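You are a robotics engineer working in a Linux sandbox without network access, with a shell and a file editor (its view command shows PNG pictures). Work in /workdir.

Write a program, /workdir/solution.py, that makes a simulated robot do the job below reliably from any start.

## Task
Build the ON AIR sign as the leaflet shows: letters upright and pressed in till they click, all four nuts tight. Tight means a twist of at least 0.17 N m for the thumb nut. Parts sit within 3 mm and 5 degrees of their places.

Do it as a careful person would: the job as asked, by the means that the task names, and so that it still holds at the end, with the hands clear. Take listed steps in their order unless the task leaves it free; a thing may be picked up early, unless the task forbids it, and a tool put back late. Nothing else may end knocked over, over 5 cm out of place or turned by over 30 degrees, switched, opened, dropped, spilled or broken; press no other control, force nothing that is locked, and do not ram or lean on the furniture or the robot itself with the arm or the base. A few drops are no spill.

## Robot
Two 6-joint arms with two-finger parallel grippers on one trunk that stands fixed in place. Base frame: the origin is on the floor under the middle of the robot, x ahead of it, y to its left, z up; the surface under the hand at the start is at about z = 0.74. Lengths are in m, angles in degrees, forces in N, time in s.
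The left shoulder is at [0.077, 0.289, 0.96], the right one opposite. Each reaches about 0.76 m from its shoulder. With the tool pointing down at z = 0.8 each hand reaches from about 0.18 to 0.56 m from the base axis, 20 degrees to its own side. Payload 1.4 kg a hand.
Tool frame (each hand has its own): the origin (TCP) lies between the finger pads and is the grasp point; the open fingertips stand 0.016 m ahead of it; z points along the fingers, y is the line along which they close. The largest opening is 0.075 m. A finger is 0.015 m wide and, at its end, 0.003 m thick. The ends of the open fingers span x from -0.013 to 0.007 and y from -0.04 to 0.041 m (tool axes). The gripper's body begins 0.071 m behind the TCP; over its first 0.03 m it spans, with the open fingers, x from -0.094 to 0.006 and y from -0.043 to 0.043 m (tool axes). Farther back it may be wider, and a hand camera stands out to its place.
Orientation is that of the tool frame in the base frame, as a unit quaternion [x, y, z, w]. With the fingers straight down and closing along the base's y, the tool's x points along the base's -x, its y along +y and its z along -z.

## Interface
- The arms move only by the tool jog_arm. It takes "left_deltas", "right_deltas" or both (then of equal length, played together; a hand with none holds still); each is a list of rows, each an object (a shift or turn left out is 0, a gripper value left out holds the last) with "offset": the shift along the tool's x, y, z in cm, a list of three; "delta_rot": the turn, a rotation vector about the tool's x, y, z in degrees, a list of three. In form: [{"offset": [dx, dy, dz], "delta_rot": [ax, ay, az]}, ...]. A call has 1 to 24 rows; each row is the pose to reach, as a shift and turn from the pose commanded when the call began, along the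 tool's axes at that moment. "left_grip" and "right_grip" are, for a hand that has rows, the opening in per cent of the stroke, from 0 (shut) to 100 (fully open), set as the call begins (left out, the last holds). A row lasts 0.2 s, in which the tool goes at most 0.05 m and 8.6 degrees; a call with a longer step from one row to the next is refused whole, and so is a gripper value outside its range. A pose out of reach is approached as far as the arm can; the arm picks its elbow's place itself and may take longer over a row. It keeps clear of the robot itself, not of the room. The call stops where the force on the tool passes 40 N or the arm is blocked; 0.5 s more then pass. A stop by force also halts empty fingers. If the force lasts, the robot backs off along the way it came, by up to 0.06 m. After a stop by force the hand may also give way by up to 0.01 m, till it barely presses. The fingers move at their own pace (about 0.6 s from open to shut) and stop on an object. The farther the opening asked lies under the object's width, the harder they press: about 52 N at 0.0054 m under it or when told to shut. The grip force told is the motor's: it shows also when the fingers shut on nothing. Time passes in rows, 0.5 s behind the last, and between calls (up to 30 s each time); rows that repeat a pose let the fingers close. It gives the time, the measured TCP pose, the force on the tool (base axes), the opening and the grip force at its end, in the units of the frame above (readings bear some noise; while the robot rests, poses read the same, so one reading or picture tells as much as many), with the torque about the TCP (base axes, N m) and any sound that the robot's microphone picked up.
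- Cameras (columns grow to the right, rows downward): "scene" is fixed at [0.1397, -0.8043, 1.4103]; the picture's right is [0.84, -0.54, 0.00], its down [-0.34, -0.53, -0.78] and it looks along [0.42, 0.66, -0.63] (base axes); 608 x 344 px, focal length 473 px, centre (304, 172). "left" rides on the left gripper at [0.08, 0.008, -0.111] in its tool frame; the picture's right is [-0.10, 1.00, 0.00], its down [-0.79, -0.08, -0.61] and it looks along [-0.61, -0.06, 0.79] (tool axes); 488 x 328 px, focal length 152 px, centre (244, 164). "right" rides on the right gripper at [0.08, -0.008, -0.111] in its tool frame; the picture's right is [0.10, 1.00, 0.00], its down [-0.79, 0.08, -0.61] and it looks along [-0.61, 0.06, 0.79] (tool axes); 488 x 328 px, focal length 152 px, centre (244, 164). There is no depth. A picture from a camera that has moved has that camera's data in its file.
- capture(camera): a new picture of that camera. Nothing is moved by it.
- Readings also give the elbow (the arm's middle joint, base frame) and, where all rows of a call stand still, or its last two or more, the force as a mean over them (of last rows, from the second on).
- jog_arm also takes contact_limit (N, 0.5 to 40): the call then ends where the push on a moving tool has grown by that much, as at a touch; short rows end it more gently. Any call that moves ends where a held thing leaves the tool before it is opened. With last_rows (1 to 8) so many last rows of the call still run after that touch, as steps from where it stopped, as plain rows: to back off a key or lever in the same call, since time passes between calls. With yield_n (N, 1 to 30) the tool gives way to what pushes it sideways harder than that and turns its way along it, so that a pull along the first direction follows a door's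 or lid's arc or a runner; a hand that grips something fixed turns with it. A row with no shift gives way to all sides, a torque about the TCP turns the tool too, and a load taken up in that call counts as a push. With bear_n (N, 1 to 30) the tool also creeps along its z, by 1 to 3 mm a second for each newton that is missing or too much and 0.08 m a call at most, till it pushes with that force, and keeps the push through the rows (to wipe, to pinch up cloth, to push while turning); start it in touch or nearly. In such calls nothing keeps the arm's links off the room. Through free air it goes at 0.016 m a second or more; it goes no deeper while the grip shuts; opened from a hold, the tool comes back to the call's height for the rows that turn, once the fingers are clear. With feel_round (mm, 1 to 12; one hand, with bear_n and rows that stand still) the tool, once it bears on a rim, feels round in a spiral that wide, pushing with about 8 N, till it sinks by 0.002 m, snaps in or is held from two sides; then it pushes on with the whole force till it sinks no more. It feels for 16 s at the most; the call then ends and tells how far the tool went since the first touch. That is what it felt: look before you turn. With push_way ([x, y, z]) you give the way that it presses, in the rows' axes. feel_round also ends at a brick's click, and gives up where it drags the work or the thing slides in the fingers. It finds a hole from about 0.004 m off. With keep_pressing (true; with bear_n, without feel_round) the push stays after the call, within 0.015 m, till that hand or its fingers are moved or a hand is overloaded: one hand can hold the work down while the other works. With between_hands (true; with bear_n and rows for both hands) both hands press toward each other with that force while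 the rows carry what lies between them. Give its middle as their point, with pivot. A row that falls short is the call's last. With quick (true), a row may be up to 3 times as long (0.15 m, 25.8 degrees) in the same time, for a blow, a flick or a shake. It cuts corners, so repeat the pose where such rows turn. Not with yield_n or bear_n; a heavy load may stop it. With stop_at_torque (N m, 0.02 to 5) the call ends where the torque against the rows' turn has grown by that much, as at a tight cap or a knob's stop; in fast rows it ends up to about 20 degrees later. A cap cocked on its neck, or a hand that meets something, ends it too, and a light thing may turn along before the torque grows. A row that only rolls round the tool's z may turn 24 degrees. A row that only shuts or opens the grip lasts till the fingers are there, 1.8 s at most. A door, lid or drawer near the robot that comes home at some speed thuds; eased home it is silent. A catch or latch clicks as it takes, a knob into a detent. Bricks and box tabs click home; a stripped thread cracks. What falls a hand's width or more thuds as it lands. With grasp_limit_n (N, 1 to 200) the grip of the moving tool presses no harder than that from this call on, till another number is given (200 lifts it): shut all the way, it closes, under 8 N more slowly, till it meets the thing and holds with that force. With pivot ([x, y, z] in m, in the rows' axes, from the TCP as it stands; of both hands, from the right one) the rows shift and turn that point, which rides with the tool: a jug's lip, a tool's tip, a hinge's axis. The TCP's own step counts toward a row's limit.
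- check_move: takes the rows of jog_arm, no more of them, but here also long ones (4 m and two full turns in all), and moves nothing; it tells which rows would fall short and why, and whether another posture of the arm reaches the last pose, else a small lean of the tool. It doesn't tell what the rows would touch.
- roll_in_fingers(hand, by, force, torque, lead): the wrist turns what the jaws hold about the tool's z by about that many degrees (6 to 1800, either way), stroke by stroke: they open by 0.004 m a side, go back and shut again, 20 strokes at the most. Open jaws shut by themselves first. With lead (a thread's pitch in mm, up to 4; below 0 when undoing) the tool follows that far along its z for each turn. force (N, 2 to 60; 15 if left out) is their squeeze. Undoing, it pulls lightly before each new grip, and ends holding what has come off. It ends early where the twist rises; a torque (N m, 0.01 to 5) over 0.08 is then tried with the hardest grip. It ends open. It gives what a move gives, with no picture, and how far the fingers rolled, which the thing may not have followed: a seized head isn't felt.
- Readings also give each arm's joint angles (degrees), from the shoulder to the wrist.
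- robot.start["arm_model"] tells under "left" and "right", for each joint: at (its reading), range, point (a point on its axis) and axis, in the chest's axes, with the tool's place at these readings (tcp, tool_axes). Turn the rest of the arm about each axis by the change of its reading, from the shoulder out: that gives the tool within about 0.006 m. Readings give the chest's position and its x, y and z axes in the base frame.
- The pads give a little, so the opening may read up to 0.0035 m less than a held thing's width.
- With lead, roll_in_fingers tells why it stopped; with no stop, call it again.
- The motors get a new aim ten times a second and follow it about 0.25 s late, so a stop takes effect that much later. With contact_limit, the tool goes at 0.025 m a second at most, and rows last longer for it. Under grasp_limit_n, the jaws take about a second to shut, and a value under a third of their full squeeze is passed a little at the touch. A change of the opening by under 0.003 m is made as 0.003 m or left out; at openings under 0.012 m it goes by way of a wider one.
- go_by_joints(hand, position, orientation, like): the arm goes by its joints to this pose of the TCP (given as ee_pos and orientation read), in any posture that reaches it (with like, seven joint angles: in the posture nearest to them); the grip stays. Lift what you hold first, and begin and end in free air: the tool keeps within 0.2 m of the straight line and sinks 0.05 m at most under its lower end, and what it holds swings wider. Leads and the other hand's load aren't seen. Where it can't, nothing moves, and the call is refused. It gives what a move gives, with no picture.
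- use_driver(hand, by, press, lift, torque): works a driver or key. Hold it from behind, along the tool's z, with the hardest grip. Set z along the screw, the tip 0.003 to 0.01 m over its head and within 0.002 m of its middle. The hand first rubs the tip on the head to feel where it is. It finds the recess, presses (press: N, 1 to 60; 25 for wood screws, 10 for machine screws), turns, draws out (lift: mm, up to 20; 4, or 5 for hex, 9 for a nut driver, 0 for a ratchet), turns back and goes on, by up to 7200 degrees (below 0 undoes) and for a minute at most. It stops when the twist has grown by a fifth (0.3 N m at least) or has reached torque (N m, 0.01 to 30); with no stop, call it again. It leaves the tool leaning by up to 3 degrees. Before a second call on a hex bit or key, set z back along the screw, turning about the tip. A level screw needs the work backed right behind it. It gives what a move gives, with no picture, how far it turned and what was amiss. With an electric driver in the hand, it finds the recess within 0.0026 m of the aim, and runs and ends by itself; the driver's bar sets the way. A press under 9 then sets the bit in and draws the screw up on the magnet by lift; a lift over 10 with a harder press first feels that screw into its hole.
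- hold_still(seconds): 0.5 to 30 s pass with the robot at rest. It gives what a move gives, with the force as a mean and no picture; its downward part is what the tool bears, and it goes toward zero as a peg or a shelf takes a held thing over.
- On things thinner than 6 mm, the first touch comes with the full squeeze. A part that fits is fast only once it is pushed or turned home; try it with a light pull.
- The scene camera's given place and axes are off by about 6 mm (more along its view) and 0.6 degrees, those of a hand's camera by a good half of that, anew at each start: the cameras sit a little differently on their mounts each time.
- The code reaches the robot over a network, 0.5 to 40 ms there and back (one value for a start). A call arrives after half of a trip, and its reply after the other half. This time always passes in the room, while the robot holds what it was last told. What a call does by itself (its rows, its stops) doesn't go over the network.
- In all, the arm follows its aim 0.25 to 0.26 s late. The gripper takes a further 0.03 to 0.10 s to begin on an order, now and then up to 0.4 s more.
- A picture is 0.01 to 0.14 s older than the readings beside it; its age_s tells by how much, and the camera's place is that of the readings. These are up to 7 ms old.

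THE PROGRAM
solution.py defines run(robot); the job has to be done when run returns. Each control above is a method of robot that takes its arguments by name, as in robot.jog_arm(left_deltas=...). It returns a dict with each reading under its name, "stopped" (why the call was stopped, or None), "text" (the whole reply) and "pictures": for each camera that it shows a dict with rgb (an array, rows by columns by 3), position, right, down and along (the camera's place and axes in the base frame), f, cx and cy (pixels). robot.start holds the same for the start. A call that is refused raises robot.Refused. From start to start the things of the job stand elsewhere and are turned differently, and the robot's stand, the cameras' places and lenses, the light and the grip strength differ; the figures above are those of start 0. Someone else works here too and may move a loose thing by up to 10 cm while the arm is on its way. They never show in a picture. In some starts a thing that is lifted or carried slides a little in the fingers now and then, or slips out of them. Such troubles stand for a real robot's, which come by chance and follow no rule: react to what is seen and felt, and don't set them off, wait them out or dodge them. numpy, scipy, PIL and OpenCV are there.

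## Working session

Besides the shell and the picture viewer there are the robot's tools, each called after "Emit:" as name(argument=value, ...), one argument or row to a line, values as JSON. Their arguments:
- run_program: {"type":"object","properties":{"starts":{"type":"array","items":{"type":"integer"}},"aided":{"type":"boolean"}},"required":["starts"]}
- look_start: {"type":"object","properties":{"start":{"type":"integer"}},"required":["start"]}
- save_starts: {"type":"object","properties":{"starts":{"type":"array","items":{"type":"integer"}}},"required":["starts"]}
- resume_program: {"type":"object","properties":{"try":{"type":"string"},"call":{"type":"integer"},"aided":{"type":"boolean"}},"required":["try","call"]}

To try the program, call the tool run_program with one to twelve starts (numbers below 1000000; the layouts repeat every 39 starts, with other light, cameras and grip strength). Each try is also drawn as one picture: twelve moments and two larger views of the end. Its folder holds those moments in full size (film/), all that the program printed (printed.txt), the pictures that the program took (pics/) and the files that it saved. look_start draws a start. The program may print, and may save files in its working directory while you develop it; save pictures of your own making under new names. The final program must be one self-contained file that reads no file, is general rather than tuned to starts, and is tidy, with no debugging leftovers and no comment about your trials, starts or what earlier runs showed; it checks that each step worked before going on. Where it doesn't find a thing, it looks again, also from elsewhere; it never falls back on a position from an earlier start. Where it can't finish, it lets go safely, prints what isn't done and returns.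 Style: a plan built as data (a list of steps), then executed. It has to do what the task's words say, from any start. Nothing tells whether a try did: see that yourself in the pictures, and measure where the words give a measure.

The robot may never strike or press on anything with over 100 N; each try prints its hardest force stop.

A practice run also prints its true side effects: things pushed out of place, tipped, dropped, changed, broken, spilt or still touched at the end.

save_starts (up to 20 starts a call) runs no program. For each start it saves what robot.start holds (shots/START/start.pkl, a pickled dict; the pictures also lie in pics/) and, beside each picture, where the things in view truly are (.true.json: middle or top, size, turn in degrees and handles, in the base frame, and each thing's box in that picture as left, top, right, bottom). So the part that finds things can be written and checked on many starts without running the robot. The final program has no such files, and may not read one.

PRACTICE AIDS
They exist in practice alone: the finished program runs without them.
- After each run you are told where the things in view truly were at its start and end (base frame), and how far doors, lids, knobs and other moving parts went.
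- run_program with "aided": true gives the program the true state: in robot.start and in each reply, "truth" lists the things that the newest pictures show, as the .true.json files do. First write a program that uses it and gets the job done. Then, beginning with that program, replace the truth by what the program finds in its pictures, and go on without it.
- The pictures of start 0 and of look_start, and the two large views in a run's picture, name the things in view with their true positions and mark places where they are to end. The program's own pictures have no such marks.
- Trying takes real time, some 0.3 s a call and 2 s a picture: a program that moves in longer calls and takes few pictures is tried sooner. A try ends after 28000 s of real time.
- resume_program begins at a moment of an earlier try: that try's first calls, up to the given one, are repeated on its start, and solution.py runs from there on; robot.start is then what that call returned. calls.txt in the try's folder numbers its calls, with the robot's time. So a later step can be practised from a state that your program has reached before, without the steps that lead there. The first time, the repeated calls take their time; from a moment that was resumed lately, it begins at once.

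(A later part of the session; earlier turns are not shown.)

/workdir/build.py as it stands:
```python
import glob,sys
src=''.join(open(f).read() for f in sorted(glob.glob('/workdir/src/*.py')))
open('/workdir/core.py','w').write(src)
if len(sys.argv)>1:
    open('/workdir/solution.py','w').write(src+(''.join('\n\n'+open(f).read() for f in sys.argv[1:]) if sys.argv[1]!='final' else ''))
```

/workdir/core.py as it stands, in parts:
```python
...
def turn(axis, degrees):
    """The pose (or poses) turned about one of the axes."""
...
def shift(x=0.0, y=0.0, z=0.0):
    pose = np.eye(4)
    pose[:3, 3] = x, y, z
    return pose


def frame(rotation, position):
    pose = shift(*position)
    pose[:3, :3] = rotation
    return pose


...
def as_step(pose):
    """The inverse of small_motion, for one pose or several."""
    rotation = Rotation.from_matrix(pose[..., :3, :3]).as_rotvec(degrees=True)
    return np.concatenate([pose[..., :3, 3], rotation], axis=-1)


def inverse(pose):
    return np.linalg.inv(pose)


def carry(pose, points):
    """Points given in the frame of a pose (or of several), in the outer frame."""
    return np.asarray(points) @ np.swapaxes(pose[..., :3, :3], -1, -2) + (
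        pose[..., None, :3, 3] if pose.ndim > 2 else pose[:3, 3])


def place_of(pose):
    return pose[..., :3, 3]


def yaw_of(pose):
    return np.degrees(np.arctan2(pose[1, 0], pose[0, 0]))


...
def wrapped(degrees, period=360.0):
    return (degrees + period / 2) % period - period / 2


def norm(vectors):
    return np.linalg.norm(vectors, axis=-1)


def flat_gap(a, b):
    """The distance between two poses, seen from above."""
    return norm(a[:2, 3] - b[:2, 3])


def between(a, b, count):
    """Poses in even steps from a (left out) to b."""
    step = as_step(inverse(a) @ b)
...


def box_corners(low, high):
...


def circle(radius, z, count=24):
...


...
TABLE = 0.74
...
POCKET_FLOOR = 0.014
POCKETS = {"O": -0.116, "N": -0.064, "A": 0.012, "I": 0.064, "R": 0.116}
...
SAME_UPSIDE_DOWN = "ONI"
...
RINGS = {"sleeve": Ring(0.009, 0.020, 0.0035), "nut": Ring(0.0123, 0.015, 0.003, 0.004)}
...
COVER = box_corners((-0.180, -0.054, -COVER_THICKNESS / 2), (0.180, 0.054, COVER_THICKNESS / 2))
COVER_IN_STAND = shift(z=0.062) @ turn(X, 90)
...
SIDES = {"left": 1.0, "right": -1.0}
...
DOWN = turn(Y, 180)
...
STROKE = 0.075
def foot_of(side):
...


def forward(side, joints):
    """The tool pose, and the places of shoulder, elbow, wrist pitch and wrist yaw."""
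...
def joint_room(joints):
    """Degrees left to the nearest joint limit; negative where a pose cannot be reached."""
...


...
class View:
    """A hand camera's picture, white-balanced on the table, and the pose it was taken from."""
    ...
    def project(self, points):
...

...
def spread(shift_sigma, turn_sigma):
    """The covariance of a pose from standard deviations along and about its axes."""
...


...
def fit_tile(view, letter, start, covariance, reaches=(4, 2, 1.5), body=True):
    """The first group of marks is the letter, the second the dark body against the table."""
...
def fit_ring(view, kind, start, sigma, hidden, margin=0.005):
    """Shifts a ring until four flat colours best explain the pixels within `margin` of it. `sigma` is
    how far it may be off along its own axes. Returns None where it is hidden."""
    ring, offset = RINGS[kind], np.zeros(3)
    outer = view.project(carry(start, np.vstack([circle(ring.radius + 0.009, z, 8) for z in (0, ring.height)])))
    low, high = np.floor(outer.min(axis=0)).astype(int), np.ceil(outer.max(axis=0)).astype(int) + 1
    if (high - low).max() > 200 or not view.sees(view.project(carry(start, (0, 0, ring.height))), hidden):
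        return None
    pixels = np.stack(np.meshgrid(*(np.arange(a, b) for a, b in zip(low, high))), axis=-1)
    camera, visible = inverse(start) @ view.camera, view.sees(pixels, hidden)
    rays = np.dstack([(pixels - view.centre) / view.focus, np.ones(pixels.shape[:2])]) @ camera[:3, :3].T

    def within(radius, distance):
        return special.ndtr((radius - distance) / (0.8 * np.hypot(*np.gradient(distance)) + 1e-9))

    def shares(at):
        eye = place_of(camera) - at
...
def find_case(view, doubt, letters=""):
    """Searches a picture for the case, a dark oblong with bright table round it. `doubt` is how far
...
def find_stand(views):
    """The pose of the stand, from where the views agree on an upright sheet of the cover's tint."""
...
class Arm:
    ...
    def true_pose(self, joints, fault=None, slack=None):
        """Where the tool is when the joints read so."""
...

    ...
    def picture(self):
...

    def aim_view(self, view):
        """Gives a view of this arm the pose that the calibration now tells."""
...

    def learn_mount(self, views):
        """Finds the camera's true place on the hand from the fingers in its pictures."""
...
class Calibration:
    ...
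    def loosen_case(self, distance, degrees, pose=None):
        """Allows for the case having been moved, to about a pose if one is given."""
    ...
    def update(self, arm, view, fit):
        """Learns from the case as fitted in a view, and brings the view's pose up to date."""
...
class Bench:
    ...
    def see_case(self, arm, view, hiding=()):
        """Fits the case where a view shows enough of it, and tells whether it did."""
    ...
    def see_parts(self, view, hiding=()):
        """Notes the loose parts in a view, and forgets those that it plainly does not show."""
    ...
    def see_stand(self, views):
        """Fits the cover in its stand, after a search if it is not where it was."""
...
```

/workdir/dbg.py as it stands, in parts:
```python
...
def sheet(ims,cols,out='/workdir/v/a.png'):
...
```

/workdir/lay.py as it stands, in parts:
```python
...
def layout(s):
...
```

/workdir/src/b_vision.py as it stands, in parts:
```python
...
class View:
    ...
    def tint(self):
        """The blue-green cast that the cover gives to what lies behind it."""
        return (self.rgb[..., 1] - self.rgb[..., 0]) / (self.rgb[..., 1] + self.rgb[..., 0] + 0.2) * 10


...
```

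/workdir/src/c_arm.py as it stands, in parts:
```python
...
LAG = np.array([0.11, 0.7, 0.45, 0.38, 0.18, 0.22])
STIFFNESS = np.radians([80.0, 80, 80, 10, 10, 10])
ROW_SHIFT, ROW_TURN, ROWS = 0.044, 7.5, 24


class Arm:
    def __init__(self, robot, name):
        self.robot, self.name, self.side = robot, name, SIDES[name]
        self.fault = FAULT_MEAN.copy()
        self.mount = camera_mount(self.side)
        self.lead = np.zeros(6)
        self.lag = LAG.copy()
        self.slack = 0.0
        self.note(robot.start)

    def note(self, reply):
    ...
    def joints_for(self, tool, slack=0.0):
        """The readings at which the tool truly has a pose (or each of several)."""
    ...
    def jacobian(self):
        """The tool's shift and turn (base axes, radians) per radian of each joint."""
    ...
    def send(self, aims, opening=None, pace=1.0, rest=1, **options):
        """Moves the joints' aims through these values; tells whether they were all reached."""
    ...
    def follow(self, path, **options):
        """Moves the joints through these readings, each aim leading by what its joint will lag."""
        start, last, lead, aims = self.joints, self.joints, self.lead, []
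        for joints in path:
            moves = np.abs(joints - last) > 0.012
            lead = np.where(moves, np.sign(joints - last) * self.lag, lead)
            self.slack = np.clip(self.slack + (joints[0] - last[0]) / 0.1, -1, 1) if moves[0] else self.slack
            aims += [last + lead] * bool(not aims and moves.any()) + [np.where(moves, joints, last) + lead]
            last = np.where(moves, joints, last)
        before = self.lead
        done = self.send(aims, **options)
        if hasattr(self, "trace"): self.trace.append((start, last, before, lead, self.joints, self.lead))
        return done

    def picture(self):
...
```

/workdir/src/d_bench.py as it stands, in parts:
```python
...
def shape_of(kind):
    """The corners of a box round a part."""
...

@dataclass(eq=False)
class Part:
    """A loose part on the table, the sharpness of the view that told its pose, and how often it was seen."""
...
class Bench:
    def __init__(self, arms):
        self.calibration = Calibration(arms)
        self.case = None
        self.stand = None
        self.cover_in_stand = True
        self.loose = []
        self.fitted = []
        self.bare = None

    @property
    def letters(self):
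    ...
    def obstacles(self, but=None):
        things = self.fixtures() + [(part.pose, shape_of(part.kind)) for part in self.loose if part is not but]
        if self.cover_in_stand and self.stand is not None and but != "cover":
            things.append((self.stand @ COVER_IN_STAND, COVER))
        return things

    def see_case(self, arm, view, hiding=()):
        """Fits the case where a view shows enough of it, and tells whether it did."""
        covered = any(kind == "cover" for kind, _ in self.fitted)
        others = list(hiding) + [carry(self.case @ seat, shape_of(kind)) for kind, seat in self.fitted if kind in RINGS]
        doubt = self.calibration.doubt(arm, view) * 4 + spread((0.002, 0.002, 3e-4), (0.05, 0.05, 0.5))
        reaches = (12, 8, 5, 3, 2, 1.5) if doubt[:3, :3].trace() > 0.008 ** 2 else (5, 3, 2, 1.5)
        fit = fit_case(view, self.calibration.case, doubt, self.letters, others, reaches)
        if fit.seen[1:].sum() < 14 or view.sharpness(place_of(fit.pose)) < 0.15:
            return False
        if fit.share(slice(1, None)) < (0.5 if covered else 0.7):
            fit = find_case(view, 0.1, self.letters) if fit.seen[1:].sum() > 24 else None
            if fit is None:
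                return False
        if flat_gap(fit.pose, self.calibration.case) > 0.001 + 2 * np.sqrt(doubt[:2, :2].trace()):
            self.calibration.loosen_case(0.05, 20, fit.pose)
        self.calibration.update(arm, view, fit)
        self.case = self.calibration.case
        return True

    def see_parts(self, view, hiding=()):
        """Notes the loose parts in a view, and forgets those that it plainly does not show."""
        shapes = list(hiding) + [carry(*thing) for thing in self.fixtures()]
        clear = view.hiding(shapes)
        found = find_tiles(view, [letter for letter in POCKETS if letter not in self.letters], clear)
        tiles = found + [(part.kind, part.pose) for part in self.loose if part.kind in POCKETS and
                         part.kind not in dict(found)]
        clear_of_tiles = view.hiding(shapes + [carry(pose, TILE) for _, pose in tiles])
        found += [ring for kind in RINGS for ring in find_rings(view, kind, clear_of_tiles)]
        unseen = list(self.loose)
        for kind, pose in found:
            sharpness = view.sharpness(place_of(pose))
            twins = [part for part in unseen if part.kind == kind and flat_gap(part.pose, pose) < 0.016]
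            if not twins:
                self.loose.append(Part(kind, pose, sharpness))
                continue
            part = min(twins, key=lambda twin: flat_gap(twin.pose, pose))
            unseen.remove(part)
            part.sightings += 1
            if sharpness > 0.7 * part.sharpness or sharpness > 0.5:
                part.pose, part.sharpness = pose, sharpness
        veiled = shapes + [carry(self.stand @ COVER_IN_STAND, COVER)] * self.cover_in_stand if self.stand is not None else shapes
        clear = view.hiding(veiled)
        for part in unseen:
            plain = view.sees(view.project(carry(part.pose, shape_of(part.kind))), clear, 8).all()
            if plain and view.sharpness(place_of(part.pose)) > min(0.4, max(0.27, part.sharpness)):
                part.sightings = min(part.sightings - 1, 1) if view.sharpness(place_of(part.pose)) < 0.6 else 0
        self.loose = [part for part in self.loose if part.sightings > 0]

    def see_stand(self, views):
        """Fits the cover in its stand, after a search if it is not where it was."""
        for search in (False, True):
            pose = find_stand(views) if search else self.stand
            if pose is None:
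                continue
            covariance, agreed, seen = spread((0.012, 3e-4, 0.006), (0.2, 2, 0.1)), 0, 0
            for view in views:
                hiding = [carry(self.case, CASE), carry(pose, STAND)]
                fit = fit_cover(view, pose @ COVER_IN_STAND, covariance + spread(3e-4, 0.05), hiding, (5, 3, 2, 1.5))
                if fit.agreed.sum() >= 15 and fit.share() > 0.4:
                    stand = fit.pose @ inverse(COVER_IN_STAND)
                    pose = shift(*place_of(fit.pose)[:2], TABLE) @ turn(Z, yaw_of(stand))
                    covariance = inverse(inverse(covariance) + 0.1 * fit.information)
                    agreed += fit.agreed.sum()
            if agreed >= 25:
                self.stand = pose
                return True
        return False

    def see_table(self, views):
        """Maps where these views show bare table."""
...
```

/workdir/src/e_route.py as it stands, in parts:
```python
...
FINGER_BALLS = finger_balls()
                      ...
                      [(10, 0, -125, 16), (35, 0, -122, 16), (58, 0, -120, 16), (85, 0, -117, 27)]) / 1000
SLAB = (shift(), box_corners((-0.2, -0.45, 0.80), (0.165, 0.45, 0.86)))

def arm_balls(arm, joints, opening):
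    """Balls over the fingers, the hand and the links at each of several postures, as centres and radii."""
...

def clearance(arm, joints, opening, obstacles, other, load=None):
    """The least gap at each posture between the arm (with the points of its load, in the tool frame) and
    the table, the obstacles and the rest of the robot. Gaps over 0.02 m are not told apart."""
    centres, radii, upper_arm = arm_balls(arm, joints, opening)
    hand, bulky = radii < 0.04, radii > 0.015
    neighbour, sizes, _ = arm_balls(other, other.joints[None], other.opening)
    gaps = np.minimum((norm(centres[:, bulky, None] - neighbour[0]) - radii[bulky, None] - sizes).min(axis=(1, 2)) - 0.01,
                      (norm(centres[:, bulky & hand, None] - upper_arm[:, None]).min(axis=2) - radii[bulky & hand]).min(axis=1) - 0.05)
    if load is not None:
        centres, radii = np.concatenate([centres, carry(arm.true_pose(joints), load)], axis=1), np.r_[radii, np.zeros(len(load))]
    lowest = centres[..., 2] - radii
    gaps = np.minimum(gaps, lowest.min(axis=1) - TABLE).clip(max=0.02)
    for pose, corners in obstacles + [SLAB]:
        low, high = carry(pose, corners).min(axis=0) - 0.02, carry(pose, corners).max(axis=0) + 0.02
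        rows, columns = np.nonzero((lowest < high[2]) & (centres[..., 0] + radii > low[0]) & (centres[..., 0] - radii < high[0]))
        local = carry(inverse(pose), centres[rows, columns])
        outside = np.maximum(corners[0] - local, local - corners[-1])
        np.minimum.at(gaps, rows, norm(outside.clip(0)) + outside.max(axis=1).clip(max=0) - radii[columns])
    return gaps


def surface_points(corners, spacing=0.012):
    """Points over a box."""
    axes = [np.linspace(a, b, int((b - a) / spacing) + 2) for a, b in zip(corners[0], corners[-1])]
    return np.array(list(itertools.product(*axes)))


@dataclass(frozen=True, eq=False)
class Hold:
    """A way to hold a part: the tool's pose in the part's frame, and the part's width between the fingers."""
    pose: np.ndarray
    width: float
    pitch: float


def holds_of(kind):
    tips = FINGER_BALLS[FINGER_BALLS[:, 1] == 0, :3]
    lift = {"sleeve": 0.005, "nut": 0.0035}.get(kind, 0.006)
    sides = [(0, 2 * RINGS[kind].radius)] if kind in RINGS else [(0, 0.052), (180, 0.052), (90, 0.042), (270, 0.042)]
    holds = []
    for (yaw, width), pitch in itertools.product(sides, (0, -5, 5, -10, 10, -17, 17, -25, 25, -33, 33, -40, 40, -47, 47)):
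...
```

```bash
cd /workdir && cat > t5.py <<'E'
import sys,time,pickle,types
from core import *
import core,lay,dbg
def load(path):
    start,log=pickle.load(open(path+'/log.pkl','rb'))
    robot=types.SimpleNamespace(start=start)
    arms=[Arm(robot,n) for n in SIDES];views={a:[] for a in arms}
    for n,p,j,sl,op in log:
        a=arms[n=='right'];T=a.true_pose(j,slack=sl)
        views[a].append(View(p,T@a.mount,T,op,j,sl))
    return start,arms,views
names=dict(zip(['red','orange','yellow','green','blue'],'ONAIR'))
def truth(s):
    by=lay.layout(s%39);out=[]
    for n,ts in by.items():
        k=names.get(n.split()[0]) or {'spacer sleeve':'sleeve','thumb nut':'nut','sign case':'case','clear cover':'cover'}.get(n)
        if k: out+=[(k,np.array(t['centre']),t['yaw']) for t in ts]
    return out
if __name__=='__main__':
  for path in sys.argv[1:]:
    s=int(path.split('start')[-1]);t0=time.time()
    start,arms,views=load(path);T=truth(s);B=Bench(arms);cal=B.calibration
    for a in arms: a.learn_mount(views[a])
    first=True
    for a in arms:
        vs=[a.aim_view(v) for v in views[a]]
        fits=[(find_case(v,1),v) for v in vs[3:]]
        fits=[f for f in fits if f[0]]
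        fit,v=max(fits,key=lambda f:f[0].agreed.sum())
        if first: cal.loosen_case(0,0,fit.pose);first=False
        cal.update(a,v,fit);B.case=cal.case
        print(a.name,len(fits),[int(B.see_case(a,a.aim_view(w))) for w in vs[::-1] if w is not v],end=' ')
    c=[t for t in T if t[0]=='case'][0]
    print('case err',1000*(place_of(B.case)[:2]-c[1][:2]),wrapped(yaw_of(B.case)-c[2]).round(2))
    allv=[a.aim_view(v) for a in arms for v in views[a]]
    ok=B.see_stand(allv);c2=[t for t in T if t[0]=='cover'][0]
    D=shift(*c[1][:2],TABLE)@turn(Z,yaw_of(B.case))@inverse(B.case)
    print('stand',ok, ok and (1000*(place_of(D@B.stand)[:2]-c2[1][:2]),wrapped(yaw_of(B.stand)-c2[2],180).round(2)))
    for v in allv: B.see_parts(v)
    used=set();o=[]
    for k,p,y in T:
        if k in('case','cover'):continue
        m=[q for q in B.loose if q.kind==k and norm(place_of(D@q.pose)[:2]-p[:2])<.02]
        if not m: o.append(f'{k}:MISS{p[:2]}');continue
        q=m[0];used.add(q);o.append('%s:%.0f,%.0f/%d'%(k[:2],*(1000*(place_of(D@q.pose)[:2]-p[:2])),q.sightings))
    print(s,' '.join(o),'FALSE',[(q.kind,place_of(q.pose)[:2],q.sightings) for q in B.loose if q not in used],round(time.time()-t0))
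E
python3 t5.py runs/016_start*
```

```text
left 1 [1, 0, 0, 0, 1] right 2 [1, 1, 1, 1, 1] case err [ 2.19 -2.28] -0.52
stand True (array([-1.67, -0.38]), np.float64(0.06))
0 sl:-2,4/3 sl:-0,-0/5 sl:-1,-1/3 sl:7,12/4 O:0,1/6 N:3,3/2 A:3,-1/5 I:1,-0/7 R:1,3/7 nu:-2,1/3 nu:-1,2/6 nu:-13,1/1 nu:-4,3/3 FALSE [] 14
left 2 [1, 1, 0, 0, 1] right 2 [1, 1, 0, 0, 1] case err [11.19  0.17] -0.28
stand False False
10 sl:-0,2/4 sl:-1,0/5 sl:0,0/5 sl:-0,1/4 O:0,0/3 N:1,1/2 A:1,-1/3 I:0,1/6 R:3,-0/3 nu:-2,-1/5 nu:-1,2/3 nu:-2,0/3 nu:-1,-0/4 FALSE [('sleeve', array([ 0.53, -0.58]), 1)] 15
left 2 [1, 0, 0, 0, 1] right 3 [1, 1, 1, 1, 1] case err [11.05  3.29] 0.13
stand True (array([-2.03,  2.71]), np.float64(0.63))
13 sl:3,2/2 sl:4,-0/2 sl:1,-0/7 sl:1,1/4 O:-2,-0/6 N:-3,3/7 A:-0,-0/7 I:-4,-0/7 R:-2,0/7 nu:1,3/4 nu:2,1/2 nu:-4,2/4 nu:4,0/4 FALSE [] 13
left 1 [1, 0, 0, 0, 1] right 2 [1, 0, 0, 0, 1] case err [16.21  1.06] -0.17
stand False False
24 sl:-3,-2/4 sl:-3,0/1 sl:-2,0/6 sl:-2,1/3 O:1,1/3 N:1,-1/7 A:0,3/4 I:2,-1/3 R:-0,0/1 nu:-4,0/3 nu:-2,-1/7 nu:-6,-2/4 nu:-2,-2/5 FALSE [('sleeve', array([ 0.84, -0.03]), 1)] 14
left 2 [1, 1, 0, 0, 1] right 3 [1, 1, 0, 0, 1] case err [ 9.16 -1.05] -1.05
stand True (array([-1.37, -1.39]), np.float64(-1.21))
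25 sl:-1,1/6 sl:-3,-0/2 sl:-3,1/4 sl:-4,-1/3 O:3,-4/6 N:4,-3/4 A:0,-4/3 I:1,2/6 R:3,1/6 nu:-4,1/3 nu:-2,-0/4 nu:0,-2/5 nu:-5,2/4 FALSE [] 13
left 1 [1, 1, 0, 0, 1] right 2 [1, 0, 0, 0, 1] case err [20.17  2.73] 0.16
stand True (array([-2.63,  0.52]), np.float64(0.63))
35 sl:-0,0/5 sl:-1,-2/3 sl:-1,1/5 sl:-2,-3/3 O:-1,-1/4 N:0,1/8 A:-1,0/6 I:1,-1/5 R:-2,1/6 nu:-1,0/6 nu:-4,1/3 nu:-1,5/5 nu:1,4/3 FALSE [] 13
```

```bash
cd /workdir && cat > t6.py <<'E'
from t5 import *
path=sys.argv[1];s=int(path.split('start')[-1])
start,arms,views=load(path);T=truth(s);B=Bench(arms);cal=B.calibration
for a in arms: a.learn_mount(views[a])
first=True
for a in arms:
    vs=[a.aim_view(v) for v in views[a]]
    fit,v=max([f for f in [(find_case(v,1),v) for v in vs[3:]] if f[0]],key=lambda f:f[0].agreed.sum())
    if first: cal.loosen_case(0,0,fit.pose);first=False
    cal.update(a,v,fit);B.case=cal.case
    [int(B.see_case(a,a.aim_view(w))) for w in vs[::-1] if w is not v]
allv=[a.aim_view(v) for a in arms for v in views[a]]
pose=find_stand(allv);print(pose if pose is None else (place_of(pose),yaw_of(pose)),[t for t in T if t[0]=='cover'])
ims=[]
for v in allv[2:6]+allv[8:]:
    im=(np.clip(v.rgb*.8,0,1)**.7*255).astype(np.uint8).copy()
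    if pose is not None: cv2.polylines(im,[cv2.convexHull(v.project(carry(pose@COVER_IN_STAND,COVER)).astype(np.int32))],True,(255,0,0))
    ims.append(im)
dbg.sheet(ims,3)
E
python3 t6.py runs/016_start10; python3 t6.py runs/016_start24
```

```text
(array([0.82, 0.59, 0.74]), np.float64(69.0)) [('cover', array([0.56, 0.01, 0.8 ]), -87.0)]
(array([0.74, 0.6 , 0.74]), np.float64(42.0)) [('cover', array([0.48, 0.01, 0.8 ]), -90.0)]
```

View /workdir/v/a.png

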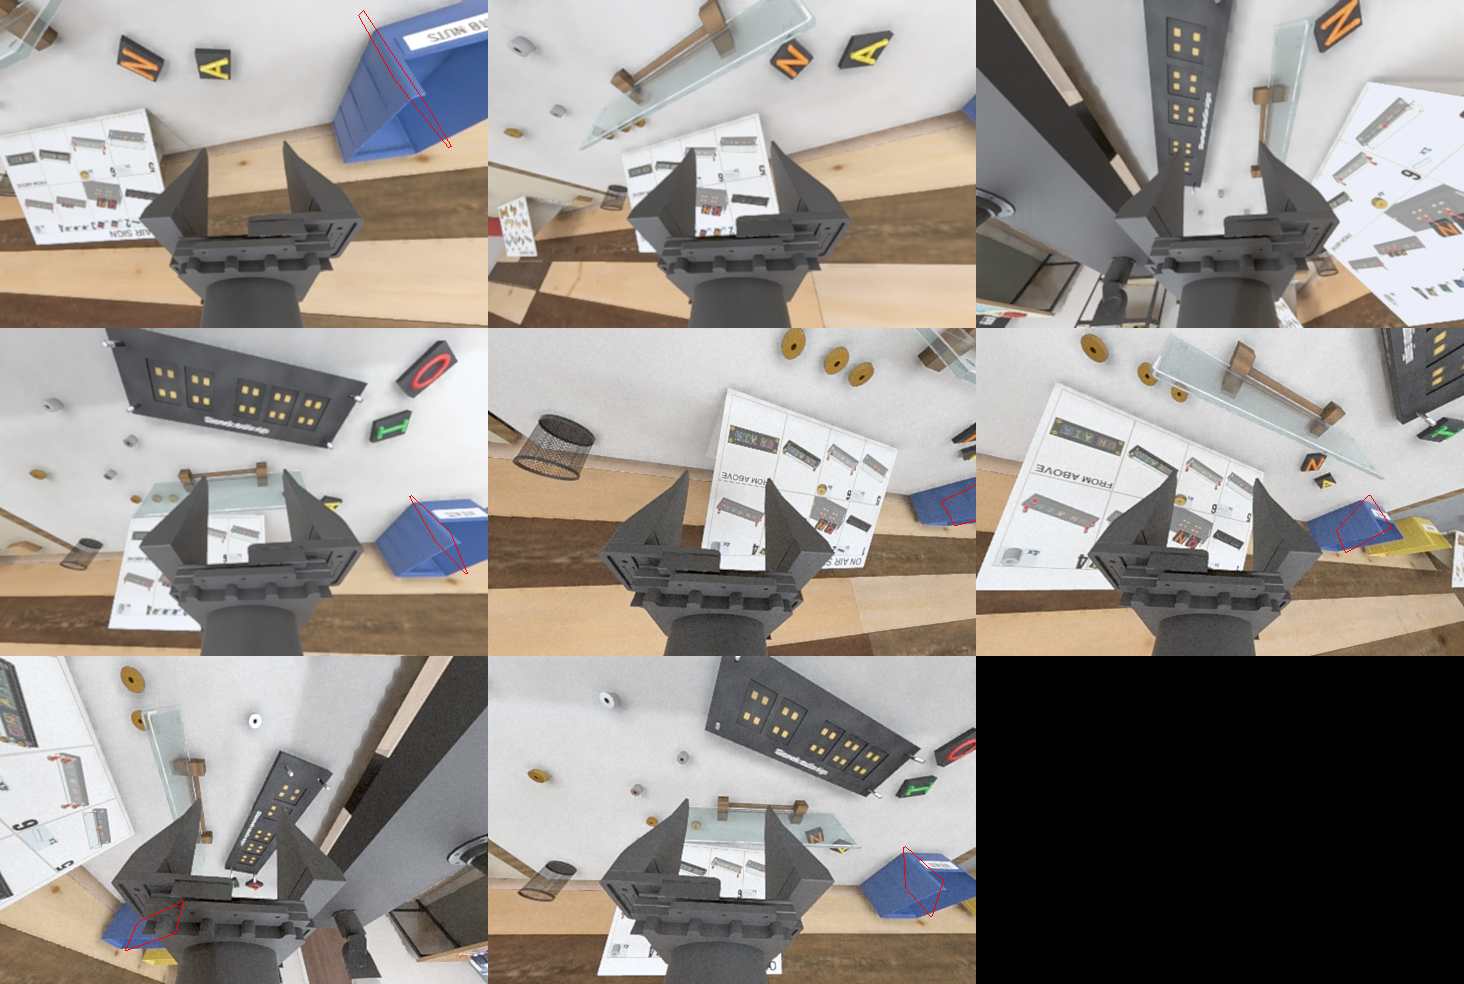

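```bash
cd /workdir && python3 - <<'E'
import re
p='src/b_vision.py';s=open(p).read()
s=s.replace('''        """The blue-green cast that the cover gives to what lies behind it."""
        return (self.rgb[..., 1] - self.rgb[..., 0]) / (self.rgb[..., 1] + self.rgb[..., 0] + 0.2) * 10
''','''        """The pale blue-green cast that the cover gives to what lies behind it."""
        red, green, blue = np.moveaxis(self.rgb, -1, 0)
        return (green - red) / (green + red + 0.2) * 10 * (np.abs(blue - green) < 0.1)
''')
open(p,'w').write(s)
E
python3 build.py; python3 t5.py runs/016_start* | grep -v FALSE
```

```text
left 1 [1, 0, 0, 0, 1] right 2 [1, 1, 1, 1, 1] case err [ 2.19 -2.28] -0.52
stand True (array([-1.67, -0.38]), np.float64(0.06))
left 2 [1, 1, 0, 0, 1] right 2 [1, 1, 0, 0, 1] case err [11.19  0.17] -0.28
stand True (array([-1.8 , -0.38]), np.float64(-0.27))
left 2 [1, 0, 0, 0, 1] right 3 [1, 1, 1, 1, 1] case err [11.05  3.29] 0.13
stand True (array([-2.03,  2.71]), np.float64(0.63))
left 1 [1, 0, 0, 0, 1] right 2 [1, 0, 0, 0, 1] case err [16.21  1.06] -0.17
stand True (array([-1.89, -1.47]), np.float64(-0.14))
left 2 [1, 1, 0, 0, 1] right 3 [1, 1, 0, 0, 1] case err [ 9.16 -1.05] -1.05
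stand True (array([-1.37, -1.39]), np.float64(-1.21))
left 1 [1, 1, 0, 0, 1] right 2 [1, 0, 0, 0, 1] case err [20.17  2.73] 0.16
stand True (array([-2.63,  0.52]), np.float64(0.63))
```

```bash
cd /workdir && head -12 runs/016_start0/calls.txt; ls runs/016_start0 runs/016_start0/pics | head -40; python3 - <<'E'
p='src/c_arm.py';s=open(p).read()
s=s.replace('''        start, last, lead, aims = self.joints, self.joints, self.lead, []
''','''        last, lead, aims = self.joints, self.lead, []
''').replace('''        before = self.lead
        done = self.send(aims, **options)
        if hasattr(self, "trace"): self.trace.append((start, last, before, lead, self.joints, self.lead))
        return done
''','''        return self.send(aims, **options)

    def line(self, goal, start=None, spacing=0.012):
        """The readings along the straight way to a tool pose."""
        start = self.tool if start is None else start
        step = as_step(inverse(start) @ goal)
        return self.joints_for(between(start, goal, 1 + int(max(norm(step[:3]) / spacing, norm(step[3:]) / 6))), self.slack)

    def glide(self, goal, **options):
        path = self.line(goal)
        if joint_room(path).min() < 0:
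            raise Setback("a place is out of reach")
        return self.follow(path, **options)

    def settle(self, goal, across, down, tries=6, points=SMALL_PART):
        """Corrects the aims until these points on the tool lie where the goal has them; tells whether they do."""
        for attempt in range(tries + 1):
            errors = carry(self.tool, points) - carry(goal, points)
            if norm(errors[:, :2]).max() < across and np.abs(errors[:, 2]).max() < down:
                return True
            wanted = self.joints_for(goal, self.slack)
            if attempt == tries or joint_room(wanted) < 0:
                return False
            self.send([wanted + self.lead])

    def grip(self, opening, force=200):
        """Opens or shuts the fingers where they are."""
        self.send([self.joints + self.lead], opening, rest=0, grasp_limit_n=force)

    def give_under(self, force, point):
        """How far beyond the joints their aims must lie for the tool to push so at a point."""
        wrench = np.r_[force, np.cross(point - place_of(self.tool), force)]
        return self.jacobian().T @ wrench / STIFFNESS
''').replace('''ROW_SHIFT, ROW_TURN, ROWS = 0.044, 7.5, 24

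''','''ROW_SHIFT, ROW_TURN, ROWS = 0.044, 7.5, 24
SMALL_PART = circle(0.015, 0.01, 4)


class Setback(Exception):
    """Something went wrong that a fresh try may mend."""

''').replace('''        self.slack = 0.0
        self.note''','''        self.slack = 0.0
        self.load = None
        self.note''').replace('''        self.lag = LAG.copy()
''','').replace('self.lag','LAG')
open(p,'w').write(s)
E
```

```text
1 2.8 s jog_arm
2 5.1 s jog_arm
3 6.2 s jog_arm
4 6.2 s capture
5 8.2 s jog_arm
6 8.2 s capture
7 10.5 s jog_arm
8 10.5 s capture
9 12.7 s jog_arm
10 12.7 s capture
11 15.6 s jog_arm
12 15.6 s capture
runs/016_start0:
calls.txt
film
film.png
log.pkl
pics
printed.txt
solution.py

runs/016_start0/pics:
000_left.json
000_left.png
000_right.json
000_right.png
000_scene.json
000_scene.png
005_left.json
005_left.png
007_left.json
007_left.png
010_left.json
010_left.png
012_left.json
012_left.png
015_left.json
015_left.png
017_left.json
017_left.png
021_right.json
021_right.png
023_right.json
023_right.png
026_right.json
026_right.png
028_right.json
028_right.png
031_right.json
031_right.png
033_right.json
033_right.png
```

```bash
cd /workdir && python3 - <<'E'
p='src/e_route.py';s=open(p).read()
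i=s.index('def clearance(')
s=s[:i]+'''def clearance(arm, joints, opening, obstacles, other, load=None):
    """The least gap at each posture between the arm (with the points of its load, in the tool frame) and
    the table, the obstacles and the rest of the robot. Gaps over 0.02 m are not told apart."""
    centres, radii, upper_arm = arm_balls(arm, joints, opening)
    hand, bulky = radii < 0.04, radii > 0.015
    neighbour, sizes, _ = arm_balls(other, other.joints[None], other.opening)
    neighbour, sizes = neighbour[0, sizes > 0.01], sizes[sizes > 0.01]
    gaps = np.minimum((norm(centres[:, bulky, None] - neighbour) - radii[bulky, None] - sizes).min(axis=(1, 2)) - 0.01,
                      (norm(centres[:, bulky & hand, None] - upper_arm[:, None]).min(axis=2) - radii[bulky & hand]).min(axis=1) - 0.05)
    centres[:, radii < 0.01, 2] += FINGER_SKIM
    if load is not None:
        centres, radii = np.concatenate([centres, carry(arm.true_pose(joints), load)], axis=1), np.r_[radii, np.zeros(len(load))]
    lowest = centres[..., 2] - radii
    gaps = np.minimum(gaps, lowest.min(axis=1) - TABLE).clip(max=0.02)
    for pose, corners in obstacles + [SLAB]:
        low, high = carry(pose, corners).min(axis=0) - 0.02, carry(pose, corners).max(axis=0) + 0.02
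        rows, columns = np.nonzero((lowest < high[2]) & (centres[..., 0] + radii > low[0]) & (centres[..., 0] - radii < high[0]))
        local = carry(inverse(pose), centres[rows, columns])
        outside = np.maximum(corners[0] - local, local - corners[-1])
        np.minimum.at(gaps, rows, norm(outside.clip(0)) + outside.max(axis=1).clip(max=0) - radii[columns])
    return gaps


def surface_points(corners, spacing=0.012):
    """Points over a box."""
    axes = [np.linspace(a, b, int((b - a) / spacing) + 2) for a, b in zip(corners[0], corners[-1])]
    return np.array(list(itertools.product(*axes)))


def way_up(arm, joints, level):
    """The postures from one straight up to a level, drawn in toward the arm's foot as far as its reach demands."""
    tool = arm.true_pose(joints)
    inward = (foot_of(arm.side) - place_of(tool))[:2]
    if tool[2, 3] < level:
        for pull in np.arange(0, 0.2, 0.01):
            path = arm.line(shift(*(pull * inward / norm(inward)), level - tool[2, 3]) @ tool, tool)
            if (strain(path[-1]) < np.inf) and joint_room(path).min() > 0:
                return np.vstack([joints, path])
    return joints[None]


def route(arm, goal, gaps_at):
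    """The lowest clear way to a posture: up, across and down. None if there is none."""
    best, best_margin = None, -0.008
    for level in TABLE + np.array([0.045, 0.065, 0.085, 0.11, 0.135, 0.16, 0.19, 0.22]):
        up, down = way_up(arm, arm.joints, level), way_up(arm, goal, level)[::-1]
        across = np.linspace(up[-1], down[0], 2 + int(np.abs(down[0] - up[-1]).max() / 1.5))
        path = np.vstack([up, across, down])
        places = place_of(forward(arm.side, path)[0])
        gaps, gone = gaps_at(path), np.r_[0, np.cumsum(norm(np.diff(places, axis=0)))]
        wanted = np.minimum(gaps[0] + 0.2 * (gone - 0.04).clip(0), gaps[-1] + 0.2 * (gone[-1] - gone - 0.04).clip(0))
        margin = (gaps - (wanted - 0.002).clip(max=0.016)).min()
        if margin > best_margin + 0.001:
            best, best_margin = np.vstack([up[2::2], up[-1], down[0], down[::-2][::-1]]), margin
        if margin >= 0:
            break
    return best


@dataclass(frozen=True, eq=False)
class Hold:
    """A way to hold a part: the tool's pose in the part's frame, and the part's width between the fingers."""
    pose: np.ndarray
    width: float
    pitch: float


def holds_of(kind):
    tips = FINGER_BALLS[FINGER_BALLS[:, 1] == 0, :3]
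    lift = {"sleeve": 0.006, "nut": 0.0035}.get(kind, 0.0075)
    sides = [(0, 2 * RINGS[kind].radius)] if kind in RINGS else [(0, 0.052), (180, 0.052), (90, 0.042), (270, 0.042)]
    holds = []
    for (yaw, width), pitch in itertools.product(sides, (0, -5, 5, -10, 10, -17, 17, -25, 25, -33, 33, -40, 40, -47, 47)):
        pose = turn(Z, yaw) @ turn(Y, -pitch) @ DOWN @ shift(z=-0.011)
        holds.append(Hold(shift(z=lift - carry(pose, tips)[:, 2].min()) @ pose, width, pitch))
    return holds


def twins_of(kind):
    """The turns that leave a part looking the same."""
    return turn(Z, np.arange(0, 360, 15 if kind in RINGS else 180 if kind in SAME_UPSIDE_DOWN else 360))


def strain(joints):
    """How awkward postures are; infinite where they cannot be taken."""
    room = joint_room(joints)
    cost = np.clip(10 - room, 0, 10) * 0.3 + np.clip(45 - joints[..., 2], 0, 30) * 0.1 + np.abs(joints[..., 5]) / 200
    return np.where(room > 2, cost, np.inf)
'''
s=s.replace('''SLAB = (''','''FINGER_SKIM = 0.003
SLAB = (''')
open(p,'w').write(s)
p='src/d_bench.py';s=open(p).read()
s=s.replace('''            things.append((self.stand @ COVER_IN_STAND, COVER))
        return things
''','''            things.append((self.stand @ COVER_IN_STAND, COVER))
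        return things + [(shift(self.depth + 0.04, 0, TABLE) @ turn(Y, 30), BACKDROP)]
''').replace('''        self.bare = None
''','''        self.bare = None
        self.depth = 0.0
''').replace('''@dataclass(eq=False)
class Part:''','''BACKDROP = box_corners((0, -1, 0), (0.3, 1, 0.5))


@dataclass(eq=False)
class Part:''').replace('''        self.loose = [part for part in self.loose if part.sightings > 0]
''','''        self.loose = [part for part in self.loose if part.sightings > 0]
        self.depth = max([self.depth] + [part.pose[0, 3] for part in self.loose])
''').replace('''                self.stand = pose
''','''                self.stand, self.depth = pose, max(self.depth, carry(pose, COVER)[:, 0].max())
''')
open(p,'w').write(s)
E
cat > src/f_hands.py <<'E'


# ---------------------------------------------------------------------------------------------
# Looking round, travelling, picking up and putting down
# ---------------------------------------------------------------------------------------------

# Where the left tool goes to look round, as x, y, z, yaw and outward tilt. The first is its place of rest.
LOOKOUTS = [(0.28, 0.42, 0.93, 0, 0), (0.46, 0.44, 0.92, 30, 10), (0.58, 0.32, 0.92, -10, 30),
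            (0.52, 0.10, 0.93, -20, 20), (0.40, 0.10, 0.92, -90, 0), (0.36, 0.08, 0.93, 0, 5)]
PICK_ROOM, RELEASE_ROOM = 0.018, 0.005
HOVER = 0.04


def lookout(arm, x, y, z, yaw, tilt):
    return arm.joints_for(shift(x, arm.side * y, z) @ turn(Z, arm.side * yaw) @ turn(Y, -tilt) @ DOWN)


@dataclass(eq=False)
class Load:
    """A part in the fingers, and its pose in the tool frame."""
    kind: str
    pose: np.ndarray
    width: float


class Hands:
    def __init__(self, robot):
        self.robot = robot
        self.arms = [Arm(robot, name) for name in SIDES]
        self.bench = Bench(self.arms)
        self.active = None

    def other(self, arm):
        return self.arms[1 - self.arms.index(arm)]

    def survey(self):
        """Looks round with both hands, calibrates the arms on the case and finds everything."""
        bench, views = self.bench, {}
        for arm in self.arms:
            arm.follow([lookout(arm, *LOOKOUTS[0])], opening=STROKE)
        for arm in self.arms:
            views[arm] = []
            for place in LOOKOUTS:
                arm.follow([lookout(arm, *place)])
                views[arm].append(arm.picture())
            arm.learn_mount(views[arm])
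            fits = [(find_case(arm.aim_view(view), 1), view) for view in views[arm][3:]]
            fit, first = max((pair for pair in fits if pair[0]), key=lambda pair: pair[0].agreed.sum())
            if bench.case is None:
                bench.calibration.loosen_case(0, 0, fit.pose)
            bench.calibration.update(arm, first, fit)
            bench.case = bench.calibration.case
            for view in views[arm][::-1]:
                if view is not first:
                    bench.see_case(arm, arm.aim_view(view))
            case = bench.case @ turn(Z, 180 * (bench.case[1, 0] * arm.side < 0))
            for reach, yaw, tilt in ((0.04, -60, 10), (0.12, 50, 10), (0.08, 0, 5)):
                x, y, _ = carry(case, (reach, 0, 0))
                for back in np.arange(0, 0.2, 0.02):
                    joints = lookout(arm, x + 0.02 - back, y * arm.side, 0.885, yaw, tilt + 100 * back)
                    if strain(joints) < 3:
                        arm.follow([joints])
                        views[arm].append(arm.picture())
                        bench.see_case(arm, views[arm][-1])
                        break
            arm.follow([lookout(arm, *LOOKOUTS[0])])
        views = [arm.aim_view(view) for arm in self.arms for view in views[arm]]
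        bench.see_stand(views)
        bench.see_table(views)
        for view in views:
            bench.see_parts(view)

    def gaps(self, arm, joints, opening, but=None, load=None):
        points = None if load is None else carry(load.pose, surface_points(shape_of(load.kind)))
        return clearance(arm, joints, opening, self.bench.obstacles(but), self.other(arm), points)

    def travel(self, arm, goal, opening=None, but=None):
        """Takes an arm to a posture by a clear way, once the other one is at rest."""
        if self.active not in (None, arm):
            self.rest()
        self.active = arm
        path = route(arm, goal, lambda joints: self.gaps(arm, joints, arm.opening, but, arm.load))
        if path is None:
            raise Setback("no clear way")
        if not arm.follow(path):
            raise Setback("the arm was stopped on its way")
        if opening is not None:
            arm.grip(opening)

    def rest(self):
        if self.active is not None:
            self.travel(self.active, lookout(self.active, *LOOKOUTS[0]))
            self.active = None

    def grasp_costs(self, arm, pose, kind, holds, room, but=None):
        """For each hold, the cost of taking it on a part at a pose, and the part's best twin pose for it."""
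        twins = pose @ twins_of(kind)
        tools = twins[None] @ np.array([hold.pose for hold in holds])[:, None]
        joints = arm.joints_for(tools)
        costs = strain(joints) + 0.5 * np.minimum(strain(arm.joints_for(shift(z=0.03) @ tools)), 6)
        for width in {hold.width for hold in holds}:
            chosen = np.isfinite(costs) & np.array([hold.width == width for hold in holds])[:, None]
            if chosen.any():
                gaps = self.gaps(arm, joints[chosen], width + room, but)
                costs[chosen] += np.where(gaps > 0.001, 2000 * (0.005 - gaps).clip(0), np.inf)
        return costs.min(axis=1), twins[costs.argmin(axis=1)]

    def hover(self, arm, tool, height=HOVER):
        return way_up(arm, arm.joints_for(tool), tool[2, 3] + height)[-1]

    def look(self, arm):
        """Takes a picture and learns from it where the case, the held part and the loose parts are."""
        view, hiding = arm.picture(), []
        if arm.load:
            self.gauge(arm, view)
            hiding = [carry(view.tool @ arm.load.pose, shape_of(arm.load.kind))]
        case = self.bench.see_case(arm, view, hiding)
        return view, case

    def gauge(self, arm, view):
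        """Measures where the held part sits in the fingers."""
        load = arm.load
        if not load.width - 0.006 < arm.opening < load.width + 0.003:
            raise Setback(f"the {load.kind} is not in the fingers")
        start, closing = view.tool @ load.pose, np.abs(load.pose[1, :3]) > 0.7
        sigma = np.where(closing, 0.0005, (0.002, 0.002, 0.001))
        if load.kind in RINGS:
            fit = fit_ring(view, load.kind, start, sigma, view.gripper, -0.001)
        else:
            fit = fit_tile(view, load.kind, start, spread(sigma, np.where(closing, 2, 0.5)), body=False)
        if fit is not None:
            load.pose = inverse(view.tool) @ fit.pose
        return fit

    def pick(self, arm, part, hold):
        """Takes a loose part up from the table."""
        for _ in range(3):
            cost, twin = self.grasp_costs(arm, part.pose, part.kind, [hold], PICK_ROOM, part)
            if not np.isfinite(cost[0]):
                raise Setback(f"the {part.kind} cannot be taken so")
            self.travel(arm, self.hover(arm, twin[0] @ hold.pose), hold.width + PICK_ROOM)
            before, sightings = part.pose, part.sightings
            self.bench.see_parts(self.look(arm)[0])
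            if part.sightings <= sightings:
                raise Setback(f"the {part.kind} is not where it was")
            if flat_gap(before, part.pose) < 0.008:
                break
        twins = part.pose @ twins_of(part.kind)
        if part.kind in RINGS:
            twins = frame(twin[0, :3, :3], place_of(part.pose))[None]
        pose = twins[np.argmax(twins[:, :2, 0] @ twin[0, :2, 0])]
        tool = pose @ hold.pose
        arm.follow(way_up(arm, arm.joints_for(tool), tool[2, 3] + HOVER)[::-1])
        arm.settle(tool, 0.002, 0.0012, 4)
        arm.grip(0, 30)
        self.bench.loose.remove(part)
        arm.load = Load(part.kind, inverse(arm.tool) @ pose, hold.width)
        arm.load.pose = frame(inverse(hold.pose)[:3, :3], place_of(arm.load.pose) * (1, 0, 1))
E
python3 - <<'E'
p='/workdir/src/d_bench.py';s=open(p).read()
s=s.replace('''        """Fits the case where a view shows enough of it, and tells whether it did."""''','''        """Fits the case where a view shows enough of it, and returns its pose as that view has it."""''')
s=s.replace('''< 0.15:
            return False''','''< 0.15:
            return None''').replace('''            if fit is None:
                return False''','''            if fit is None:
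                return None''').replace('''        self.calibration.update(arm, view, fit)
        self.case = self.calibration.case
        return True''','''        pose = self.calibration.update(arm, view, fit)
        self.case = self.calibration.case
        return pose''')
open(p,'w').write(s)
E
cat > dev.py <<'E'
import pickle,time,os,sys,traceback
np.set_printoptions(precision=2,suppress=True,linewidth=220)
LOG=open('log.txt','w')
def say(*a):
    print(*a,file=LOG,flush=True)
class Spy:
    """counts calls, logs replies"""
    def __init__(s,robot): s.r=robot;s.n=0;s.start=robot.start;s.Refused=robot.Refused;s.truth=robot.start.get('truth')
    def __getattr__(s,k):
        if k.startswith('__') or k=='r': raise AttributeError(k)
        f=getattr(s.r,k)
        def g(**kw):
            r=f(**kw);s.n+=1
            if r.get('truth'): s.truth=r['truth']
            t=r['text']
            if k!='capture':
                h=kw.get('hand') or ('left' if 'left_deltas' in kw else 'right')
                o={a:b for a,b in kw.items() if 'deltas' not in a}
                head=t.split('time_s')[0].strip().replace('\n',' ')
                say(f'  #{s.n} {r["time_s"]:.1f} {k[:4]} {h[0]} n={len(kw.get(h+"_deltas",[]))}',o or '',1000*np.array(r[h+'_ee_pos']),'F',r.get(h+'_mean force',r[h+'_wrist_force']),'w',r[h+'_gripper_width'],r['stopped'] or '',r.get('sound',''),head[:300] if not head.startswith('Moved') or len(head)>60 else '')
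            else: say(f'  #{s.n} capture')
            return r
        return g
def save(h,tag):
    r=h.robot;h.robot=None
    for a in h.arms: a.robot=None
    pickle.dump((r.n,h),open(f'ck_{tag}.pkl','wb'));say('CHECKPOINT',tag,r.n)
    h.robot=r
    for a in h.arms: a.robot=r
def restore(robot,path):
    import pickle as pk
    class U(pk.Unpickler):
        def find_class(s,m,n): return globals()[n] if n in globals() and not m.startswith(('numpy','scipy','builtins')) else super().find_class(m,n)
    n,h=U(open(path,'rb')).load();robot.n=n;h.robot=robot
    for a in h.arms: a.robot=robot
    return h
def mm(T): 
    s=as_step(T);return np.r_[1000*s[:3],s[3:]]
NAMES=dict(zip('ONAIR',['red','orange','yellow','green','blue']))|{'sleeve':'spacer','nut':'thumb','case':'sign case','cover':'clear cover'}
def true(robot,kind): return [(t['centre'],t['yaw']) for t in robot.truth or [] if t['name'].startswith(NAMES[kind])]
import types as _t
if __name__ not in sys.modules or sys.modules[__name__].__dict__ is not globals():
    _m=_t.ModuleType(__name__);_m.__dict__.update(globals());sys.modules[__name__]=_m
E
cat > x1.py <<'E'
def run(robot):
    robot=Spy(robot);h=Hands(robot);t0=time.time();h.survey();b=h.bench;say('survey',time.time()-t0);save(h,'survey')
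    for letter in 'ON':
        part=[p for p in b.loose if p.kind==letter][0];seat=shift(POCKETS[letter],0,POCKET_FLOOR);holds=holds_of(letter);best=[]
        for arm in h.arms:
            c1,_=h.grasp_costs(arm,part.pose,letter,holds,PICK_ROOM,part);c2,tw=h.grasp_costs(arm,b.case@seat,letter,holds,RELEASE_ROOM,part)
            c=c1+c2+np.array([abs(x.pitch)/10 for x in holds]);i=c.argmin();best.append((c[i],arm,holds[i],inverse(b.case)@tw[i]))
        c,arm,hold,seat=min(best,key=lambda x:x[0]);say(letter,c,arm.name,hold.pitch,hold.width)
        h.pick(arm,part,hold);say('held',mm(hold.pose@arm.load.pose))
        h.look(arm);say('held',mm(hold.pose@arm.load.pose))
        h.travel(arm,h.hover(arm,b.case@seat@inverse(arm.load.pose),0.016))
        for k in range(2):
            v,case=h.look(arm);say('held',mm(hold.pose@arm.load.pose),'case',mm(inverse(b.case)@case),'tile',mm(inverse(case@seat)@arm.tool@arm.load.pose))
            goal=case@seat@inverse(arm.load.pose)
            arm.glide(shift(z=0.007)@goal);say(arm.settle(shift(z=0.007)@goal,0.0007,0.0015),mm(inverse(case@seat)@arm.tool@arm.load.pose))
        save(h,'above'+letter)
        for z in (0.0,-0.004,-0.01):
            arm.send([arm.joints+arm.lead+arm.joints_for(shift(z=z-(arm.tool[2,3]-goal[2,3] if z==0 else 0))@arm.tool)-arm.joints],rest=2)
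            say('z',z,mm(inverse(case@seat)@arm.tool@arm.load.pose))
        v,case=h.look(arm);say('held',mm(hold.pose@arm.load.pose),'case',mm(inverse(b.case)@case),'tile',mm(inverse(case@seat)@arm.tool@arm.load.pose))
        save(h,'down'+letter)
        q=arm.joints
        for F in (10,15,20,25,30,35):
            ok=arm.send([q+arm.give_under(np.array([0,0,-F]),place_of(arm.tool@arm.load.pose))],rest=2)
            say('F',F,ok,mm(inverse(case@seat)@arm.tool@arm.load.pose))
            if not ok or 'click' in arm.reply['text']: say(arm.reply['text']);break
        arm.send([q]);arm.grip(hold.width+RELEASE_ROOM);arm.load=None;b.fitted.append((letter,seat))
        arm.glide(shift(z=0.03)@arm.tool);h.look(arm)
    save(h,'end')
E
python3 build.py dev.py x1.py
```

```text
(no output)
```

Emit:
run_program(
  starts=[4],
)

```text
start 4: the program crashed; ended at 59 s after 40 calls; force stops 0; side effects: none; picture: runs/017_start4/film.png
truly, at the start (base frame, m): sign case middle [0.37, 0.048, 0.768], turned -90.0 degrees; spacer sleeve middle [0.57, -0.164, 0.75], turned -127.0 degrees; spacer sleeve middle [0.24, -0.082, 0.75], turned -135.0 degrees; spacer sleeve middle [0.554, -0.11, 0.75], turned 138.0 degrees; spacer sleeve middle [0.489, -0.334, 0.75], turned -36.0 degrees; clear cover middle [0.481, 0.023, 0.802], turned -88.0 degrees; red letter tile middle [0.284, 0.444, 0.749], turned 63.0 degrees; orange letter tile middle [0.226, 0.134, 0.749], turned -59.0 degrees; yellow letter tile middle [0.584, 0.132, 0.749], turned 50.0 degrees; green letter tile middle [0.401, 0.443, 0.749], turned -87.0 degrees; blue letter tile middle [0.274, 0.284, 0.749], turned 135.0 degrees; thumb nut middle [0.466, -0.208, 0.747], turned -131.0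 degrees; thumb nut middle [0.609, -0.118, 0.747], turned -109.0 degrees; thumb nut middle [0.302, -0.238, 0.747], turned 102.0 degrees; thumb nut middle [0.388, -0.248, 0.747], turned 20.0 degrees; cover stand middle [0.481, 0.023, 0.752], turned -88.0 degrees
truly, at the end (base frame, m): sign case middle [0.37, 0.048, 0.768], turned -90.0 degrees; spacer sleeve middle [0.57, -0.164, 0.75], turned -127.0 degrees; spacer sleeve middle [0.24, -0.082, 0.75], turned -135.0 degrees; spacer sleeve middle [0.554, -0.11, 0.75], turned 138.0 degrees; spacer sleeve middle [0.489, -0.334, 0.75], turned -36.0 degrees; clear cover middle [0.481, 0.023, 0.802], turned -88.0 degrees; red letter tile middle [0.284, 0.444, 0.749], turned 63.0 degrees; orange letter tile middle [0.226, 0.134, 0.749], turned -59.0 degrees; yellow letter tile middle [0.584, 0.132, 0.749], turned 50.0 degrees; green letter tile middle [0.401, 0.443, 0.749], turned -87.0 degrees; blue letter tile middle [0.274, 0.284, 0.749], turned 135.0 degrees; thumb nut middle [0.466, -0.208, 0.747], turned -131.0 degrees; thumb nut middle [0.609, -0.118, 0.747], turned -109.0 degrees; thumb nut middle [0.302, -0.238, 0.747], turned 102.0 degrees; thumb nut middle [0.388, -0.248, 0.747], turned 20.0 degrees
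Traceback (most recent call last):
  File "solution.py", line 1366, in run
    robot=Spy(robot);h=Hands(robot);t0=time.time();h.survey();b=h.bench;say('survey',time.time()-t0);save(h,'survey')
                                                                                                     ~~~~^^^^^^^^^^^^
  File "solution.py", line 1346, in save
    pickle.dump((r.n,h),open(f'ck_{tag}.pkl','wb'));say('CHECKPOINT',tag,r.n)
    ~~~~~~~~~~~^^^^^^^^^^^^^^^^^^^^^^^^^^^^^^^^^^^^
_pickle.PicklingError: Can't pickle <class '<run_path>.Hands'>: import of module '<run_path>' failed
```

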